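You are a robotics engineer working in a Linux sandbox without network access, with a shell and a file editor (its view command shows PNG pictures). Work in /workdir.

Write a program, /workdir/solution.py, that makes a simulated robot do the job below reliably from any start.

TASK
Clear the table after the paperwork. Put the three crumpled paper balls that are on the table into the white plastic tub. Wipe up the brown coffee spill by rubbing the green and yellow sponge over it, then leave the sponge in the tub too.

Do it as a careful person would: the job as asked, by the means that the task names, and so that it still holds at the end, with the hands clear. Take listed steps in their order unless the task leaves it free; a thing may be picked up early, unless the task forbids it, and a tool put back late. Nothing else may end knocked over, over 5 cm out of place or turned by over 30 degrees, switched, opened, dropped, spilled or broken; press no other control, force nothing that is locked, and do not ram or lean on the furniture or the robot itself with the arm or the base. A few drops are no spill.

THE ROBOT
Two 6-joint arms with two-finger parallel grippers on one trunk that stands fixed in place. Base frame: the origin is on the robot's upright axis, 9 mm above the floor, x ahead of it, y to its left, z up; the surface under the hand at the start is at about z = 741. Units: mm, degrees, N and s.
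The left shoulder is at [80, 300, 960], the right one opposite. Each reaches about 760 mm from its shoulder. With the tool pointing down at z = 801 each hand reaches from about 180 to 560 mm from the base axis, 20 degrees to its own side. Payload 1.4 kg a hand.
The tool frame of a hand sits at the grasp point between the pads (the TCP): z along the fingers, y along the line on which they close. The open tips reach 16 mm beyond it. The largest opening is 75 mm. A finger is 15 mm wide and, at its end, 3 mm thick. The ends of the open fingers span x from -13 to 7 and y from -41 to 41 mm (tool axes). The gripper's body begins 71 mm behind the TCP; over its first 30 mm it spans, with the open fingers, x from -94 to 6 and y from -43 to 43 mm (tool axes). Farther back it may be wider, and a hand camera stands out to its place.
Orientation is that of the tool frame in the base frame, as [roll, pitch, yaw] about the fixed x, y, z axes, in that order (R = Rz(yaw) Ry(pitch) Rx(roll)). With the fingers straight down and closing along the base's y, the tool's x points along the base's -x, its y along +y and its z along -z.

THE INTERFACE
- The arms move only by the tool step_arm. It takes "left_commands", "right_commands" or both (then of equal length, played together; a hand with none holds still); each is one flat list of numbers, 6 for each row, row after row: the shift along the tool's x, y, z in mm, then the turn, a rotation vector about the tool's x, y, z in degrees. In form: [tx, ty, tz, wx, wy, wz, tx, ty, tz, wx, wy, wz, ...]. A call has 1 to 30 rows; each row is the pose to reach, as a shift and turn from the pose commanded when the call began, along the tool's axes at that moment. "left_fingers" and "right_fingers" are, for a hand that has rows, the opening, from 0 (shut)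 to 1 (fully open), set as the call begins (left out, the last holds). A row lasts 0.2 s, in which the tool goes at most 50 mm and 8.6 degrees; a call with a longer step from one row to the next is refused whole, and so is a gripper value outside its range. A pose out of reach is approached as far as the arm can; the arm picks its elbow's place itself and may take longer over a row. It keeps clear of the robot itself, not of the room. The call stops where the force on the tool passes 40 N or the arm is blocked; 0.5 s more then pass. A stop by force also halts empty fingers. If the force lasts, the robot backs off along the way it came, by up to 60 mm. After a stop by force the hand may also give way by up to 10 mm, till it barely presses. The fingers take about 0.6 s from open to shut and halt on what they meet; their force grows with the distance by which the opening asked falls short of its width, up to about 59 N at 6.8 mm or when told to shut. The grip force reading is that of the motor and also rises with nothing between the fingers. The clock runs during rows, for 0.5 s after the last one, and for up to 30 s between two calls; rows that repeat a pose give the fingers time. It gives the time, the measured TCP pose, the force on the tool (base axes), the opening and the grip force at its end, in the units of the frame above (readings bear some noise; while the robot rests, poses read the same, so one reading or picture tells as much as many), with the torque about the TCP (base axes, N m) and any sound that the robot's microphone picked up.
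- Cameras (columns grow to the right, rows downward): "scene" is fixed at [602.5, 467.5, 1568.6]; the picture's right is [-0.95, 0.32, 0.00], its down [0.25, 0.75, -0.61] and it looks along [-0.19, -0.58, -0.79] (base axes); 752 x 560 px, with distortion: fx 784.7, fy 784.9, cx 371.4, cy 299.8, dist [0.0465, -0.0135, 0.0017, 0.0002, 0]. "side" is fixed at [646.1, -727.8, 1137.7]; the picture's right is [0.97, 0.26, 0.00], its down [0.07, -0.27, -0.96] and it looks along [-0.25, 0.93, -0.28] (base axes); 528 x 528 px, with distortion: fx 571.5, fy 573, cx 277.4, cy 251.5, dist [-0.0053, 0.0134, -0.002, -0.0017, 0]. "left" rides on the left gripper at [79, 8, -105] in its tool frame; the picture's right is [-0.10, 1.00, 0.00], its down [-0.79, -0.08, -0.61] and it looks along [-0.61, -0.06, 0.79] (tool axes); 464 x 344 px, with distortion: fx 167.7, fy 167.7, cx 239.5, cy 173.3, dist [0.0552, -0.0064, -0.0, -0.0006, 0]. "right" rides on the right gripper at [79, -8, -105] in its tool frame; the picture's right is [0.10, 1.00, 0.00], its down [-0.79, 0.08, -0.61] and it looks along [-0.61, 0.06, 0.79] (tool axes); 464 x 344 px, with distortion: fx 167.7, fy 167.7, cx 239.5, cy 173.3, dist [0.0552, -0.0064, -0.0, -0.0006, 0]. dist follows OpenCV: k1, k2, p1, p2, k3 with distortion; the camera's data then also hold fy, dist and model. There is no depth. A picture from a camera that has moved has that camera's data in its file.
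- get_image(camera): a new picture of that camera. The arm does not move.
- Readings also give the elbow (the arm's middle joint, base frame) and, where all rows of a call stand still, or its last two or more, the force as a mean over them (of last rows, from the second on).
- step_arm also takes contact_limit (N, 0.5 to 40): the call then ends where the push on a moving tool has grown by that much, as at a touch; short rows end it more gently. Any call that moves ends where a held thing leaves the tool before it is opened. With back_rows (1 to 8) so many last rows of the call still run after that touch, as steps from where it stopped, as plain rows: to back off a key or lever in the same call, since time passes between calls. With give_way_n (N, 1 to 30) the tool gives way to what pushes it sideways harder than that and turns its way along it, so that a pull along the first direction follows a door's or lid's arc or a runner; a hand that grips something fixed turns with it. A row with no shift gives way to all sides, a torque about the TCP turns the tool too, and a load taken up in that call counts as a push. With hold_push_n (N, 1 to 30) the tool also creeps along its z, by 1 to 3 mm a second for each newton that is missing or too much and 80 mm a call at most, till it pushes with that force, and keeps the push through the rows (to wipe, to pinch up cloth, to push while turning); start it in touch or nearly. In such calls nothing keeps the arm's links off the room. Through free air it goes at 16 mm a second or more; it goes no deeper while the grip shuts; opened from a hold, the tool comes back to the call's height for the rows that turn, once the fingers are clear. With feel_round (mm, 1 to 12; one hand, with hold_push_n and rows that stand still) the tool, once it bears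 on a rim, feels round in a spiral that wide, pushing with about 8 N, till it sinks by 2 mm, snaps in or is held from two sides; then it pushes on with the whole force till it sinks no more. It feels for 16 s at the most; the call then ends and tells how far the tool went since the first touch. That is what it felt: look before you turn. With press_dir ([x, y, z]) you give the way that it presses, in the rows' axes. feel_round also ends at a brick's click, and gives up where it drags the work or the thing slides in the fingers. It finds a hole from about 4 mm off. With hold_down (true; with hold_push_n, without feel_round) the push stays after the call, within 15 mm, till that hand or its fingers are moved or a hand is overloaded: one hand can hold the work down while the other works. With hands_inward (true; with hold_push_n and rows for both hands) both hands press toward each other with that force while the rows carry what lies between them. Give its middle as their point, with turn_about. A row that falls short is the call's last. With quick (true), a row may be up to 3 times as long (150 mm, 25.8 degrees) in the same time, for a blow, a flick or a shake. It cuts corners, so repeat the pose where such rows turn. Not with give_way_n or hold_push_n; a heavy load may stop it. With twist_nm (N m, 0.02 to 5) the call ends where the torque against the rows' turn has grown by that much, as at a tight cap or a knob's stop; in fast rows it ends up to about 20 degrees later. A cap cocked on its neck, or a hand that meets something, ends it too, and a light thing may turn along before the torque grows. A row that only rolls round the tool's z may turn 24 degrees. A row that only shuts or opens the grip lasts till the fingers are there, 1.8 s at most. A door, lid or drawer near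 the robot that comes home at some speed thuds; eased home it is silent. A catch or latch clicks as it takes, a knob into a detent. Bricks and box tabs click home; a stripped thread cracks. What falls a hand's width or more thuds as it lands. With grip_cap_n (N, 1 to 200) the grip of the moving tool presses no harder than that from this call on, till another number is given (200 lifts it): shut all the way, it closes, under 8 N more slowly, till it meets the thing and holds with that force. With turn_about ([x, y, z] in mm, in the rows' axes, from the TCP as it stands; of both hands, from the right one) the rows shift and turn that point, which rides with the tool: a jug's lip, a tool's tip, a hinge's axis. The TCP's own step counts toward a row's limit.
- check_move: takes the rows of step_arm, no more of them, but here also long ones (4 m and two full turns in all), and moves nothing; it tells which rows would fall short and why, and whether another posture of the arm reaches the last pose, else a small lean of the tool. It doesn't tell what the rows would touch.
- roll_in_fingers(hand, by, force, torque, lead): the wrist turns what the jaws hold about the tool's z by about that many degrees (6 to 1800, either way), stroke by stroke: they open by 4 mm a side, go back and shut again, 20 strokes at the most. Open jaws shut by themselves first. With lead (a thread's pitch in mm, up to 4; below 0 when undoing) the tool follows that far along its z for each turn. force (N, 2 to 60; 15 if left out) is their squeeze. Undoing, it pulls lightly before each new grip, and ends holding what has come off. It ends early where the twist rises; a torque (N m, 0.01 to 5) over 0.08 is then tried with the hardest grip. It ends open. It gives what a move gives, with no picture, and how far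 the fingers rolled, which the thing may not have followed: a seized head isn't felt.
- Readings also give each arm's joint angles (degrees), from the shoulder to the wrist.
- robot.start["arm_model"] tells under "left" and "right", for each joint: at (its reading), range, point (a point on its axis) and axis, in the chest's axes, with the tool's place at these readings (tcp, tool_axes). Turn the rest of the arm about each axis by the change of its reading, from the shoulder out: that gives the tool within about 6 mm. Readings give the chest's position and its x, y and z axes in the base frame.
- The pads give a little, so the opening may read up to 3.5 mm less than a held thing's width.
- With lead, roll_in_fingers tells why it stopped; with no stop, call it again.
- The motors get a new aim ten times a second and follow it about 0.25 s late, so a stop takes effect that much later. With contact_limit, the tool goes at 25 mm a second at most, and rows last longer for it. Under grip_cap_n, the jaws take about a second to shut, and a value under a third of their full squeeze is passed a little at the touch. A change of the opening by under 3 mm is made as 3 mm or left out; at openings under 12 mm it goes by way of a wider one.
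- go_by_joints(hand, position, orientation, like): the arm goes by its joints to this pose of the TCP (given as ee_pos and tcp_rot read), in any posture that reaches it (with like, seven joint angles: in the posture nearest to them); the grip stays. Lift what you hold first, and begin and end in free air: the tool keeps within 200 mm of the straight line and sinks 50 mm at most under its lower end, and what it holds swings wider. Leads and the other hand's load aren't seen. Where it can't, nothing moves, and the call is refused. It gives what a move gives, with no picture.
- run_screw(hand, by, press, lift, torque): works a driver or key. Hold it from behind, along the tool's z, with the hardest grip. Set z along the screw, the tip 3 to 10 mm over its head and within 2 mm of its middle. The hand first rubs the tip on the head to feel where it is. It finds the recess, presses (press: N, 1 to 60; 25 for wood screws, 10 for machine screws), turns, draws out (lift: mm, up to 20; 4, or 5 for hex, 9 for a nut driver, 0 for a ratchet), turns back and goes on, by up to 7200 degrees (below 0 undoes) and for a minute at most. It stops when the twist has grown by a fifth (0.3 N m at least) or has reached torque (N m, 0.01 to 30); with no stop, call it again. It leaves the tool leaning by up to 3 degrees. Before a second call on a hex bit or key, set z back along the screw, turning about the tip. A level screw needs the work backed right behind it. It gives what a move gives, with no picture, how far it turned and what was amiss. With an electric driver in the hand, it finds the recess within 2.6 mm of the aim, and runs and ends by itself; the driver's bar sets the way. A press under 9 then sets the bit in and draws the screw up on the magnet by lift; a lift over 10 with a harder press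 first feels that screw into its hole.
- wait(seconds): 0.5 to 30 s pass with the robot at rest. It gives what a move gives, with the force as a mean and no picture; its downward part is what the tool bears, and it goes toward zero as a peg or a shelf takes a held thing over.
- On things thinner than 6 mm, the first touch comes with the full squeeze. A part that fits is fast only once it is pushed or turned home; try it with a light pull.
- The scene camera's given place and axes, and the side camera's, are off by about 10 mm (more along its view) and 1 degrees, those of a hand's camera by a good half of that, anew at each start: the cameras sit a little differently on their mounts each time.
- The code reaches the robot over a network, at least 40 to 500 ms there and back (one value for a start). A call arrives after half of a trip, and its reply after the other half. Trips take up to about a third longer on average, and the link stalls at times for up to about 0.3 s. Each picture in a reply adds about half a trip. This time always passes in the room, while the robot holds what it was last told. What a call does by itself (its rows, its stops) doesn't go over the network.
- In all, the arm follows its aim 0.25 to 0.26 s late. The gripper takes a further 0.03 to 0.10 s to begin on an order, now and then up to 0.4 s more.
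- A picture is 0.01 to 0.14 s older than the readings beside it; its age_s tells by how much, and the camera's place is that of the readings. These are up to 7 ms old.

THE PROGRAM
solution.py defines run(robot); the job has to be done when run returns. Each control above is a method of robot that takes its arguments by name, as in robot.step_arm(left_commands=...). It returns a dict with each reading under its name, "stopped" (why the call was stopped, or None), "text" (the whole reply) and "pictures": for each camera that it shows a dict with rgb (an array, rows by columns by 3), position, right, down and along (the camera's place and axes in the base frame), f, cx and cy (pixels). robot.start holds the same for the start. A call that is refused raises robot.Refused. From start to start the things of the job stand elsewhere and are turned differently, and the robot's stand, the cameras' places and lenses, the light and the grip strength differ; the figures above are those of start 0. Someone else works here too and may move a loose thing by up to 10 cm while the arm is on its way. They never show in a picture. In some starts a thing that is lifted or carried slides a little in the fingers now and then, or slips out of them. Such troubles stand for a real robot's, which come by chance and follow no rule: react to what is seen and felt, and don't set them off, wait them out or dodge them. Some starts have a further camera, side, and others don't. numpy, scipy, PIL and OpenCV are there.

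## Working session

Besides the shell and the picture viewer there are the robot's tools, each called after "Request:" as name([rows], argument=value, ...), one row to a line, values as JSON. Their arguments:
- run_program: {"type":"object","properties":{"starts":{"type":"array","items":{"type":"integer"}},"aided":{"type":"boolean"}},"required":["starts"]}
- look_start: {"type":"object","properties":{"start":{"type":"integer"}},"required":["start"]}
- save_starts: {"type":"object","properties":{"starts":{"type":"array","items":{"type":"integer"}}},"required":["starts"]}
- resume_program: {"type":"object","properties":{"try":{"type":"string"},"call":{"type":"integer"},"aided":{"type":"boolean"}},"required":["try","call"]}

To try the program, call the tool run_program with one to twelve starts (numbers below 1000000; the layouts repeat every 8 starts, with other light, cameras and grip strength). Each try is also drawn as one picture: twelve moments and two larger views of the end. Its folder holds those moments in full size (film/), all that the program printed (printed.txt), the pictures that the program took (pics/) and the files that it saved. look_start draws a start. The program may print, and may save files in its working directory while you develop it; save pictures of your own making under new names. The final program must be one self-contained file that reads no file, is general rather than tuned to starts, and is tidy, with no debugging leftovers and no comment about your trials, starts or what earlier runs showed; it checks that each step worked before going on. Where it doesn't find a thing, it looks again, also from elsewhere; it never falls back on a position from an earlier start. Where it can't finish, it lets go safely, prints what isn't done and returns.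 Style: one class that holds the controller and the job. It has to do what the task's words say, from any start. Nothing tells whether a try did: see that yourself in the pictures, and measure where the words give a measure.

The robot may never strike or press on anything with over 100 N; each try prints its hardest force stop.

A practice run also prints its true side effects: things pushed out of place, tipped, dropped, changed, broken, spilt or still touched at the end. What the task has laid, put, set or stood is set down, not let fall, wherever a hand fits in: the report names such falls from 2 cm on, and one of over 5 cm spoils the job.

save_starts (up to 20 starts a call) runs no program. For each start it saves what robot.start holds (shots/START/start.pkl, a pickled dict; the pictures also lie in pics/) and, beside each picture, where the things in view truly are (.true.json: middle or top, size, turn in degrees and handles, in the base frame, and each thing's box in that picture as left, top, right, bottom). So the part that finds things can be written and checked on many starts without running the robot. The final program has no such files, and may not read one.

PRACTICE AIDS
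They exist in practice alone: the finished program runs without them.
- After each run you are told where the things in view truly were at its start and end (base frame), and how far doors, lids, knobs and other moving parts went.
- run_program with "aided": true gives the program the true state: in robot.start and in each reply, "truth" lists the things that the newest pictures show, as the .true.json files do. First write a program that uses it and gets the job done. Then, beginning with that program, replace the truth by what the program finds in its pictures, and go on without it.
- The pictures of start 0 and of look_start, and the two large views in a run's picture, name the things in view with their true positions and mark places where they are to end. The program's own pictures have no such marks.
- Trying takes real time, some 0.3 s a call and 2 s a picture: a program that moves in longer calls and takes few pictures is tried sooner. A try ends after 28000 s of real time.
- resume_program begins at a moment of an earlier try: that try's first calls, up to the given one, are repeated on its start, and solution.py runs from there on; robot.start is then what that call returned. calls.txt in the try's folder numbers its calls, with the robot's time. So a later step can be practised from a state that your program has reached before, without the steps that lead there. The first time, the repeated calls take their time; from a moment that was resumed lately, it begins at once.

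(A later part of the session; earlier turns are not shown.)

```bash
cd /workdir && wc -l src/*.py && cat src/1head.py src/2arm.py src/3see.py
```

```text
  176 src/1head.py
  106 src/2arm.py
  265 src/3see.py
  179 src/4find.py
  222 src/5plan.py
   78 src/6move.py
  342 src/7job.py
   60 src/dev.py
   33 src/inject.py
 1461 total
"""Clears a desk: three paper balls go into the tub, the coffee is wiped up, and the sponge follows.

Lengths are in mm and angles in degrees. Poses are 4 x 4 matrices in the base frame. A "posture" is
[azimuth, shoulder, elbow, wrist pitch, wrist swing, wrist roll] of one arm.
"""
from contextlib import suppress
from types import SimpleNamespace

import cv2
import numpy as np
from scipy import ndimage, optimize
from scipy.spatial.transform import Rotation

HANDS = ("left", "right")
UP = np.array([0.0, 0.0, 1.0])
FINGERS_DOWN = np.diag([-1.0, 1.0, -1.0])

# The robot.
SHOULDER_OFFSET = 20.0
LINKS = np.array([264.0, 252.2, 74.0])
ELBOW_STRAIGHT, LEAST_BEND = 13.74, 7.0
WRIST_TO_TCP = np.array([44.0, 0.0, 166.3])
POSTURE_MIN = np.array([-110.0, -40.0, 21.0, -86.0, -60.0, -114.0])
POSTURE_MAX = np.array([110.0, 114.0, 168.0, 86.0, 60.0, 114.0])
LOOKOUT = np.array([0.0, 5.0, 75.0, 84.0, 0.0, 0.0])
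OVERVIEW = np.array([0.0, -15.0, 90.0, 84.0, 0.0, 0.0])
FOLDED = np.array([0.0, -20.0, 115.0, 84.0, 0.0, 0.0])
SURVEY = np.array([[0, 0, 105, 45, 0, 0], [-25, 5, 75, 84, 0, 0], [15, 5, 75, 84, 0, 0], [0, 25, 65, 84, 0, 70],
                   [0, 30, 55, 80, 0, 0], [0, 25, 65, 84, 0, -70]], float)
FULL_OPENING = 75.0
BASE_PLATE = np.array([[-60.0, -405.0, 835.0], [172.0, 405.0, 895.0]])
# Outline of an open finger as the hand's camera sees it, in tool axes.
FINGER_OUTLINE = np.array([(7, 62, -52), (7, 49.5, -22), (7, 43.5, 0), (7, 40.5, 15), (6, 37.5, 16),
                           (-6, 37.5, 16), (-21, 38, -3), (-38, 39, -26), (-50, 39.5, -33)])

# Edges of a finger (y from its pad) and of the rest of the hand (one half), in tool axes.
FINGER_EDGES = np.array([(7, 0, -60), (7, 0, 16), (7, 3, 16), (7, 6, 0), (7, 12, -22), (7, 26, -60), (-95, 10, -58),
                         (-95, 4, -50), (-60, 8, -39), (-38, 8, -26), (-21, 6, -3), (-6, 3, 16)], float)
BODY_EDGES = np.array([(-94, 0, -62), (-94, 44, -62), (-94, 44, -90), (8, 44, -90), (8, 0, -90), (8, 0, -62),
                       (8, 44, -62), (-24, 20, -100), (-24, 20, -190), (-16, 0, -190), (-16, 5, -106), (72, 8, -106),
                       (78, 23, -100), (100, 23, -116), (100, 0, -116), (88, 0, -136), (88, 23, -136)], float)
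FAST, SLOW = 235.0, 90.0
HOVER, STANDOFF = 135.0, 60.0
WIPE_PUSH, WIPE_OVERRUN = 4.0, 28.0
# Costs of plans: worth taking a thing anew, worth moving the tub aside, and not worth trying.
REGRASP, AWKWARD, HOPELESS = 9.0, 14.0, 60.0

# The things.
DESK_HEIGHT_GUESS = 745.0
TUB_HALF, TUB_CORNER, TUB_HEIGHT, TUB_FLOOR = np.array([135.0, 85.0]), 42.0, 97.0, 4.0
# The middle of each wall at the rim, with the wall's direction.
TUB_WALLS = [(130.0, 0.0, 90.0), (-130.0, 0.0, 90.0), (0.0, 80.0, 0.0), (0.0, -80.0, 0.0)]
TUB_SQUEEZE = 18.0
BALL = SimpleNamespace(count=3, half=np.array([26.0, 26.0, 22.0]), corner=26.0, squeeze=16.0, release=60.0)
SPONGE = SimpleNamespace(count=1, half=np.array([45.0, 30.0, 15.0]), corner=8.0, squeeze=14.0, release=FULL_OPENING)
BALL_PATCH = 2600.0
HELD_WIDTHS = (10.0, 66.0)
# Log-odds of a paper ball from its roundness, squareness of edges, roughness, tint and brightness, and a constant.
BALL_TRAIT_WEIGHTS = np.array([15.2, -10.2, 3.0, -22.0, 2.7, 2.7])
WORK_AREA = np.array([[110.0, -850.0], [900.0, 850.0]])
CLUTTER_CELL, CLUTTER_HEIGHT = 4.0, 48.0


def turn(axis, degrees):
    """Rotation matrices about the axis "x", "y" or "z"."""
    angle = np.radians(degrees)
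    k = "xyz".index(axis)
    i, j = (k + 1) % 3, (k + 2) % 3
    matrix = np.zeros(np.shape(angle) + (3, 3))
    matrix[..., k, k] = 1
    matrix[..., i, i] = matrix[..., j, j] = np.cos(angle)
    matrix[..., j, i] = np.sin(angle)
    matrix[..., i, j] = -np.sin(angle)
    return matrix


def frame(position, axes=np.eye(3)):
    pose = np.zeros(np.broadcast_shapes(np.shape(position)[:-1], axes.shape[:-2]) + (4, 4))
    pose[..., :3, :3], pose[..., :3, 3], pose[..., 3, 3] = axes, position, 1
    return pose


def nudge(step):
    """The pose that a shift and a rotation vector stand for."""
    return frame(step[..., :3], Rotation.from_rotvec(step[..., 3:], degrees=True).as_matrix())


def step_between(a, b):
    """Shift and rotation vector from pose a to pose b, in the axes of a."""
    change = np.linalg.inv(a) @ b
    return np.concatenate([change[..., :3, 3], Rotation.from_matrix(change[..., :3, :3]).as_rotvec(degrees=True)], -1)


def shifted(pose, shift):
    return frame(pose[..., :3, 3] + shift, pose[..., :3, :3])


def apart(a, b):
    return length(a[:3, 3] - b[:3, 3])


def yaw_of(pose):
    return np.degrees(np.arctan2(-pose[0, 1], pose[1, 1]))


def carry(pose, points):
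    """Points that are given in the axes of a pose, or of many poses."""
    return points @ np.swapaxes(pose[..., :3, :3], -1, -2) + pose[..., None, :3, 3]


def within(pose, points):
    """Points of the base frame in the axes of a pose."""
    return (points - pose[:3, 3]) @ pose[:3, :3]


def length(vectors):
    return np.linalg.norm(vectors, axis=-1)


def unit(vectors):
    return vectors / (length(vectors)[..., None] + 1e-9)


def blur(image, sigma):
    return cv2.GaussianBlur(np.asarray(image, np.float32), (0, 0), sigma)


def combinations(*ranges):
    return np.stack(np.meshgrid(*ranges, indexing="ij"), -1).reshape(-1, len(ranges)).astype(float)


def around(point, reach):
    """The square area round a point."""
    return point[:2] + np.array([[-reach], [reach]])


def shortfall(value, wanted, scale):
    """A cost that grows as a value falls short of what is wanted."""
    return (np.maximum(wanted - value, 0) / scale) ** 2


def level_grid(low, high, z, cell):
    """Points of a level plane, indexed by x and then y."""
    x, y = np.meshgrid(np.arange(low[0], high[0], cell), np.arange(low[1], high[1], cell), indexing="ij")
    return np.stack([x, y, np.full(x.shape, z)], -1)


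def outside_box(points, half, corner):
    """Signed distance from the outline of a rounded rectangle about the origin."""
    x, y = np.abs(points[..., 0]) - half[0] + corner, np.abs(points[..., 1]) - half[1] + corner
    return np.hypot(np.maximum(x, 0), np.maximum(y, 0)) + np.minimum(np.maximum(x, y), 0) - corner


def outside_block(beside, above):
    """Signed distance from an upright block, given those from its outline and from its top."""
    return np.hypot(np.maximum(beside, 0), np.maximum(above, 0)) + np.minimum(np.maximum(beside, above), 0)


def trace(corners, spacing):
    """Evenly spaced points along a chain of corners, and the chain's direction at each."""
    run = np.r_[0, np.cumsum(length(np.diff(corners, axis=0)))]
    stops = np.arange(spacing / 2, run[-1] - 0.1, spacing)
    here, ahead = (np.stack([np.interp(at, run, c) for c in corners.T], -1) for at in (stops, stops + 0.1))
    return here, unit(ahead - here)


def box_outline(half, corner, spacing):
    """Points and directions round a level rounded rectangle, counter-clockwise."""
    spokes = turn("z", np.add.outer([0, 90, 180, 270], np.linspace(0.1, 89.9, 10)).ravel())[:, :, 0]
    corners = np.sign(spokes) * np.r_[half - corner, 0] + corner * spokes
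    return trace(np.r_[corners, corners[:1]], spacing)


RIM, RIM_RUN = box_outline(TUB_HALF, TUB_CORNER, 8.0)


class DeskClearer:
    """Controls both arms, finds the things with the cameras and does the job."""

    def __init__(self, robot):
        self.robot = robot
        self.reading = robot.start
        pictures = robot.start["pictures"]
        self.fixed_cameras = [name for name in pictures if name not in HANDS]
        self.error = {name: np.zeros(6) for name in pictures}
        self.white = {name: np.array([-0.1, -0.03, 0.13]) for name in pictures}
        self.shoulder = {hand: self.shoulder_of(robot.start, hand) for hand in HANDS}
        self.aim = {hand: self.read_pose(hand) for hand in HANDS}
        self.told_mount = {hand: np.linalg.inv(self.aim[hand]) @ self.told_pose(pictures[hand]) for hand in HANDS}
        self.mount = dict(self.told_mount)
        self.desk = DESK_HEIGHT_GUESS
        self.tub = self.tub_home = self.clutter = self.held = None
        self.spill = np.empty((0, 3))
        self.searches, self.dropped = 0, False
        self.loose, self.stowed, self.failed_grasps = [], [], []

    # ------------------------------------------------------------------ kinematics

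    @staticmethod
    def shoulder_of(start, hand):
        """The point of the arm's upright first axis that is level with its second."""
        first, second = start["arm_model"][hand]["point"][:2]
        return np.array(start["chest position"]) + [first[0], first[1], second[2]]

    def wrist_of(self, hand, poses):
        """The wrist's place from the shoulder, the arm's azimuth, and the tool's pitch, swing and roll."""
        wrist = poses[..., :3, 3] - poses[..., :3, :3] @ WRIST_TO_TCP - self.shoulder[hand]
        azimuth = np.degrees(np.arctan2(wrist[..., 1], wrist[..., 0]))
        m = turn("z", -azimuth) @ poses[..., :3, :3] @ FINGERS_DOWN
        angles = [np.arctan2(m[..., 0, 2], m[..., 2, 2]), -np.arcsin(np.clip(m[..., 1, 2], -1, 1)),
                  np.arctan2(m[..., 1, 0], m[..., 1, 1])]
        return wrist, azimuth, np.degrees(np.stack(angles, -1))

    @staticmethod
    def tool_axes(azimuth, pitch, swing, roll):
        return turn("z", azimuth) @ turn("y", pitch) @ turn("x", swing) @ turn("z", roll) @ FINGERS_DOWN

    def posture_of(self, hand, poses):
        """Inverse kinematics; a pose beyond reach gives an elbow that is just outside its limits."""
        wrist, azimuth, angles = self.wrist_of(hand, poses)
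        pitch, swing, roll = np.moveaxis(angles, -1, 0)
        upper, fore, last = LINKS
        out = length(wrist[..., :2]) - SHOULDER_OFFSET + last * np.sin(np.radians(pitch))
        up = wrist[..., 2] + last * np.cos(np.radians(pitch))
        stretch = (out ** 2 + up ** 2 - upper ** 2 - fore ** 2) / (2 * upper * fore)
        bend = np.arccos(np.clip(stretch, -1, np.cos(np.radians(LEAST_BEND))))
        shoulder = np.degrees(np.arctan2(out, up) - np.arctan2(fore * np.sin(bend), upper + fore * np.cos(bend)))
        elbow = np.degrees(bend) + ELBOW_STRAIGHT
        return np.stack([azimuth, shoulder, elbow, 180 + pitch - shoulder - elbow, swing, roll], -1)

    def link_ends(self, hand, postures):
        """Shoulder, elbow, end of the forearm and wrist."""
        slopes = np.radians(np.cumsum(postures[..., 1:4], -1) - [0, ELBOW_STRAIGHT, 0])
        links = LINKS[:, None] * np.stack([np.sin(slopes), 0 * slopes, np.cos(slopes)], -1)
        ends = np.cumsum(np.concatenate([0 * links[..., :1, :], links], -2), -2) + [SHOULDER_OFFSET, 0, 0]
        return carry(frame(self.shoulder[hand], turn("z", postures[..., 0])), ends)

    def pose_of(self, hand, postures):
        axes = self.tool_axes(postures[..., 0], postures[..., 1:4].sum(-1) - 180, postures[..., 4], postures[..., 5])
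        return frame(self.link_ends(hand, postures)[..., 3, :] + axes @ WRIST_TO_TCP, axes)

    def corrected(self, hand, poses, error):
        """Poses with a shift and an error in the wrist's pitch, swing and roll added."""
        _, azimuth, angles = self.wrist_of(hand, poses)
        return frame(poses[..., :3, 3] + error[:3], self.tool_axes(azimuth, *np.moveaxis(angles + error[3:], -1, 0)))

    def posture_for(self, hand, poses):
        """The postures that truly bring the tool to these poses."""
        return self.posture_of(hand, self.corrected(hand, poses, -self.error[hand]))

    def true_pose(self, hand, postures):
        return self.corrected(hand, self.pose_of(hand, postures), self.error[hand])

    def read_pose(self, hand):
        axes = Rotation.from_euler("xyz", self.reading[hand + "_tcp_rot"], degrees=True).as_matrix()
        return frame(self.reading[hand + "_ee_pos"], axes)

    def tool(self, hand):
        """Where the tool truly is now."""
        return self.corrected(hand, self.read_pose(hand), self.error[hand])

    def opening(self, hand):
        return self.reading[hand + "_grip_width"]

    def azimuth(self, hand, point):
        x, y = point[:2] - self.shoulder[hand][:2]
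        return np.degrees(np.arctan2(y, x))

    def arm_solids(self, hand, posture, opening, own_camera):
        """Corners of convex solids that enclose an arm; for its own camera only the gripper, and tightly."""
        tool = self.true_pose(hand, posture)
        if own_camera:
            finger = np.array([(9, -2, 18), (9, 5, 18), (-8, -2, 18), (9, 29, -60), (9, -2, -60), (-66, -2, -60)])
            fingers = [(finger + [0, opening / 2, 0]) * [1, side, 1] for side in (-1, 1)]
            return [carry(tool, solid) for solid in fingers + [combinations([-95, 9], [-66, 66], [-50, -130])]]
        parts = [combinations([-12, 15], [-52, 52], [24, -50]), combinations([-102, 15], [-72, 72], [-25, -90]),
                 combinations([-85, -5], [-40, 40], [-90, -200]), combinations([0, 110], [-28, 28], [-95, -140])]
        ends = self.link_ends(hand, posture)
        cube = combinations(*[[-1, 1]] * 3) @ turn("z", posture[0]).T
        links = [np.r_[ends[i] + size * cube, ends[i + 1] + size * cube] for i, size in enumerate((42, 58, 62))]
        return [carry(tool, part) for part in parts] + links

    # ------------------------------------------------------------------ cameras

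    def look(self, *cameras):
        """New views from these cameras."""
        return [self.make_view(name, self.robot.get_image(camera=name)["pictures"][name]) for name in cameras]

    def make_view(self, name, picture):
        postures = {hand: self.posture_of(hand, self.read_pose(hand)) for hand in HANDS}
        openings = {hand: self.opening(hand) for hand in HANDS}
        view = SimpleNamespace(name=name, picture=picture, told=self.told_pose(picture), postures=postures,
                               openings=openings, log=np.log(blur(picture["rgb"], 0.7) + 6))
        self.place_view(view)
        return view

    @staticmethod
    def told_pose(picture):
        axes = np.array([picture["right"], picture["down"], picture["along"]], float).T
        return frame(picture["position"], Rotation.from_matrix(axes).as_matrix())

    def camera_pose(self, view, error):
        """Where the camera truly is if its readings are off by this error."""
        if view.name not in HANDS:
            return view.told @ nudge(error)
        tool = view.told @ np.linalg.inv(self.told_mount[view.name])
        return self.corrected(view.name, tool, error) @ self.mount[view.name]

    def place_view(self, view):
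        """Gives a view its calibrated pose and marks the pixels that the robot does not cover."""
        view.pose = self.camera_pose(view, self.error[view.name])
        solids = [combinations(*BASE_PLATE.T)]
        for hand in HANDS:
            solids += self.arm_solids(hand, view.postures[hand], view.openings[hand], hand == view.name)
        if self.held:
            box = combinations(*np.outer(self.held.kind.half + 4, [-1, 1]))
            solids.append(carry(self.tool(self.held.hand) @ self.held.grip, box))
        view.free = 1 - self.silhouette(view, solids)

    def silhouette(self, view, solids):
        mask = np.zeros(view.log.shape[:2], np.float32)
        for corners in solids:
            points = np.linspace(corners[:, None], corners[None], 5).reshape(-1, 3)
            pixels = self.project(view, points)
            pixels = pixels[pixels[:, 0] > -9000]
            if len(pixels) > 2:
                cv2.fillConvexPoly(mask, cv2.convexHull(np.round(pixels).astype(np.int32)), 1)
        return mask

    @staticmethod
    def project(view, points, pose=None):
        """Pixels of points; those far outside the field of view get a large negative value."""
        picture = view.picture
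        local = carry(np.linalg.inv(view.pose if pose is None else pose), points)
        depth = np.maximum(local[..., 2], 1e-3)
        x, y = local[..., 0] / depth, local[..., 1] / depth
        k1, k2, p1, p2, k3 = picture.get("dist", np.zeros(5))
        r2 = x * x + y * y
        radial = 1 + r2 * (k1 + r2 * (k2 + r2 * k3))
        u = picture["f"] * (x * radial + 2 * p1 * x * y + p2 * (r2 + 2 * x * x)) + picture["cx"]
        v = picture.get("fy", picture["f"]) * (y * radial + p1 * (r2 + 2 * y * y) + 2 * p2 * x * y) + picture["cy"]
        field = 1.5 * (np.hypot(*view.log.shape[:2]) / 2 / picture["f"]) ** 2 + 0.5
        return np.where((r2 < field)[..., None], np.stack([u, v], -1), -1e4)

    @staticmethod
    def sample(image, pixels):
        return ndimage.map_coordinates(image, [pixels[..., 1], pixels[..., 0]], order=1)

    def open_desk(self, view):
        """Mask of the pixels that neither the robot nor the tub covers."""
        shell = np.r_[RIM[::4] * 1.03, RIM[::4] * [0.9, 0.84, 0] - TUB_HEIGHT * UP]
        return view.free * (1 - self.silhouette(view, [carry(self.tub, shell)]))

    def open_tub(self, view):
        """Mask of the pixels that show the inside of the tub."""
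        return view.free * self.silhouette(view, [carry(self.tub, RIM[::2] * [0.93, 0.89, 1])])

    def overlay(self, views, images, grid):
        """The weighted mean of what the views show at points on the desk, and where any shows something."""
        total, weights = 0, 1e-9
        for view, image in zip(views, images):
            pixels = self.project(view, grid)
            weight = (self.sample(self.open_desk(view), pixels) > 0.99) * self.worth(view, grid)
            total, weights = total + weight * self.sample(image, pixels), weights + weight
        return (total / weights).astype(np.float32), weights > 1e-6

    @staticmethod
    def worth(view, points):
        """How well a view places points on a level plane: pixels per mm, less for a slanting look."""
        ray = view.pose[:3, 3] - points
        return view.picture["f"] * np.maximum(ray[..., 2], 1) / length(ray) ** 2

    def find_edges(self, view, image, points, runs, pose, reach, least):
        """For each point of an outline, the steepest fall of the image from its left to its right."""
        pixels = self.project(view, points, pose)
        along = unit(self.project(view, points + runs, pose) - pixels)
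        normals = np.stack([-along[:, 1], along[:, 0]], -1)
        line = pixels[:, None] + np.arange(-reach, reach + 0.1, 0.25)[:, None] * normals[:, None]
        fall = self.sample(image, line - normals[:, None]) - self.sample(image, line + normals[:, None])
        best = line[np.arange(len(line)), fall.argmax(1)]
        return SimpleNamespace(pixels=best, normals=normals, found=fall.max(1) > least, line=line)

    def edge_misses(self, view, edges, points, pose):
        misses = ((self.project(view, points, pose) - edges.pixels) * edges.normals).sum(-1)
        return np.clip(misses[edges.found], -60, 60)

    @staticmethod
    def solve(misses, guess, spread):
        """Robust least squares for unknowns that are expected near zero, with this spread."""
        def residuals(x):
            miss = misses(x)
            return np.r_[x / spread, np.sign(miss) * np.sqrt(np.log1p(miss * miss))]
        return optimize.least_squares(residuals, guess, x_scale=spread, ftol=1e-5, max_nfev=40).x

    # ------------------------------------------------------------------ calibration

    def calibrate_mount(self, hand, views):
        """Places the camera on its hand by the outline of the open fingers, which all views share."""
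        darkness = -np.mean([view.log[..., 0] for view in views], 0)
        chains = (trace(FINGER_OUTLINE, 3.0), trace(FINGER_OUTLINE[::-1] * [1, -1, 1], 3.0))
        points, runs = (np.concatenate(part) for part in zip(*chains))
        view, told = views[0], self.told_mount[hand]
        error = np.zeros(6)
        for reach in (20, 10, 5, 3):
            edges = self.find_edges(view, darkness, points, runs, told @ nudge(error), reach, 0.08)
            error = self.solve(lambda x: self.edge_misses(view, edges, points, told @ nudge(x)) / (0.4 * reach),
                               error, np.array([4, 4, 8, 0.3, 0.3, 0.3]))
        if (np.abs(self.edge_misses(view, edges, points, told @ nudge(error))) < 1.5).sum() > 0.5 * len(points):
            self.mount[hand] = told @ nudge(error)

    def rim_edges(self, view, tub, pose, reach):
        edges = self.find_edges(view, np.exp(view.log[..., 2] / 2), carry(tub, RIM), RIM_RUN @ tub[:3, :3].T,
                                pose, reach, 0.7)
        edges.visible = self.sample(view.free, edges.line).min(1) > 0.99
        edges.found &= edges.visible
        return edges

    def lock_on_rim(self, view):
        """The rim's edges in a view whose pose is only roughly known, or None."""
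        rim = carry(self.tub, RIM)
        outward = np.cross(RIM_RUN @ self.tub[:3, :3].T, UP)
        ray = self.tub[:3, 3] - view.pose[:3, 3]
        across = unit(np.cross(ray, UP))
        slide = np.arange(-66, 67, 6) / length(ray)
        turns = combinations(slide, slide, np.radians(np.arange(-9, 10, 3)))
        turns = Rotation.from_rotvec(turns @ [across, np.cross(unit(ray), across), unit(ray)]).as_matrix()
        poses = frame(view.pose[:3, 3], turns @ view.pose[:3, :3])
        inner, outer = (self.project(view, rim + side * outward, poses) for side in (-6, 8))
        shown = np.minimum(self.sample(view.free, inner), self.sample(view.free, outer)) > 0.99
        contrast = self.sample(view.log[..., 2], inner) - self.sample(view.log[..., 2], outer)
        pose = poses[(np.clip(contrast, -0.3, 0.6) * shown).sum(1).argmax()]
        error = np.zeros(6)
        for reach in (8, 5, 3, 2):
            edges = self.rim_edges(view, self.tub, pose @ nudge(error), reach)
            error = self.solve(lambda x: self.edge_misses(view, edges, rim, pose @ nudge(x)) / (0.3 * reach),
                               error, np.array([15, 15, 20, 3, 3, 3.0]))
        fitting = (np.abs(self.edge_misses(view, edges, rim, pose @ nudge(error))) < 1.2).sum()
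        return edges if fitting > max(0.4 * len(rim), 0.65 * edges.visible.sum()) else None

    def calibrate(self, views):
        """Finds the desk's height and the errors of all cameras and hands from the rim of the tub.

        Returns the names of the cameras whose views agree with the result.
        """
        names = sorted({view.name for view in views})
        spread = [[40, 40, 15, 5]] + [[3, 3, 3, 3, 2, 4] if n in HANDS else [8, 8, 22, 1, 1, 1] for n in names]
        spread = np.concatenate(spread).astype(float)
        rough = self.tub

        def unpack(x):
            return shifted(rough @ frame(np.zeros(3), turn("z", x[3])), x[:3]), dict(zip(names, x[4:].reshape(-1, 6)))

        def misses(x):
            tub, errors = unpack(x)
            return [self.edge_misses(view, edges, carry(tub, RIM), self.camera_pose(view, errors[view.name]))
                    for view, edges in sightings]

        for view in views:
            self.place_view(view)
        sightings = [(view, edges) for view in views if (edges := self.lock_on_rim(view))]
        if not sightings:
            return set()
        x = np.zeros(len(spread))
        for scale in (20.0, 4.0, 2.0, 2.0):
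            x = self.solve(lambda x: np.concatenate(misses(x)) / scale, x, spread)
            self.tub, errors = unpack(x)
            self.error.update(errors)
            for view in views:
                self.place_view(view)
            if scale < 5:
                sightings = [(view, self.rim_edges(view, self.tub, view.pose, 4)) for view in views]
        self.desk = self.tub[2, 3] - TUB_HEIGHT
        agreeing = [view for view, miss in zip(views, misses(x)) if (np.abs(miss) < 1.5).sum() > 0.4 * len(RIM)]
        for name in {view.name for view in agreeing}:
            self.white[name] = np.mean([self.rim_colour(view) for view in agreeing if view.name == name], 0)
        return {view.name for view in agreeing}

    def rim_colour(self, view):
        """Logarithmic colour cast of a view, taken from the white of the tub."""
        pixels = self.project(view, carry(self.tub, np.concatenate([RIM * size for size in (0.96, 0.8, 0.5)])))
        pixels = pixels[self.sample(view.free, pixels) > 0.99]
        colours = np.stack([self.sample(view.log[..., c], pixels) for c in range(3)], -1)
        colours = colours[colours.max(1) <= max(np.log(245), np.percentile(colours.max(1), 15))]
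        return np.median(colours - colours.mean(1, keepdims=True), 0)

    # ------------------------------------------------------------------ finding things

    def colours(self, view):
        """Logarithmic red, green and blue without the camera's colour cast."""
        return np.moveaxis(view.log - self.white[view.name].astype(np.float32), -1, 0)

    def search_tub(self, view, area, yaws, sizes):
        """The likeliest pose of the tub's rim within an area, and how much of its outline shows there."""
        cell = 4.0
        grid = level_grid(area[0] - 160, area[1] + 160, self.desk + TUB_HEIGHT, cell)
        pixels = self.project(view, grid)
        shown = ndimage.binary_erosion(self.sample(view.free, pixels) > 0.99, iterations=2)
        shown &= unit(view.pose[:3, 3] - grid)[..., 2] > 0.25
        slopes = np.stack(np.gradient(blur(self.sample(view.log[..., 2], pixels), 1.0)), -1)
        slopes *= (shown / np.hypot(length(slopes), 0.1))[..., None]
        middles = grid[40:-40, 40:-40]
        reachable = self.at_hand(middles)
        best = SimpleNamespace(score=-1.0)
        for yaw, size in combinations(yaws, sizes):
            axes, kernel = turn("z", yaw), np.zeros((81, 81, 2), np.float32)
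            spots = np.round(size * RIM @ axes.T / cell).astype(int) + 40
            np.add.at(kernel, (spots[:, 0], spots[:, 1]), np.cross(UP, RIM_RUN @ axes.T)[:, :2] / len(RIM))
            score = cv2.matchTemplate(slopes, kernel, cv2.TM_CCORR) * reachable
            peak = np.unravel_index(score.argmax(), score.shape)
            if score[peak] > best.score:
                best = SimpleNamespace(score=score[peak], pose=frame(middles[peak], axes))
        return best

    def spot_tub(self, views):
        """Of what each uncalibrated view takes for the tub, that which the others bear out best."""
        finds = [self.search_tub(view, WORK_AREA, np.arange(0, 180, 3), [0.95, 1, 1.05]) for view in views]
        return max(finds, key=lambda a: a.score + sum(b.score ** 2 for b in finds if apart(a.pose, b.pose) < 80))

    def fit_tub(self, view, rough, least_share):
        """The tub's pose near a rough one, or None unless a calibrated view shows this share of its rim there."""
        def misses(x):
            return self.edge_misses(view, edges, carry(rough @ nudge(x), RIM), view.pose)

        x = np.zeros(6)
        for reach in (14, 8, 5, 3):
            edges = self.rim_edges(view, rough @ nudge(x), view.pose, reach)
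            x = self.solve(lambda x: misses(x) / (0.5 * reach), x, np.array([8, 8, 5, 0.7, 0.7, 2]))
        runs = RIM_RUN[edges.found][np.abs(misses(x)) < 2, :2]
        pinned = np.linalg.eigvalsh(runs.T @ runs)[0] > 6
        if pinned and len(runs) > max(0.8 * edges.visible.sum(), least_share * len(RIM)):
            return rough @ nudge(x * [1, 1, 0, 0, 0, 1])
        return None

    def track_tub(self, views):
        """Updates the tub's pose; of the views that show it well, the first has the last word.

        A leap is taken for someone else's doing, so the place where the tub belongs moves with it.
        """
        before = self.tub
        for view in reversed(views):
            tub = self.fit_tub(view, self.tub, 0.35)
            if tub is None:
                yaws = yaw_of(self.tub) + np.arange(-36, 37, 3)
                tub = self.fit_tub(view, self.search_tub(view, around(self.tub[:3, 3], 130), yaws, [1]).pose, 0.5)
            self.tub = self.tub if tub is None else tub
        if apart(before, self.tub) > 35:
            self.tub_home = self.tub @ np.linalg.inv(before) @ self.tub_home
```

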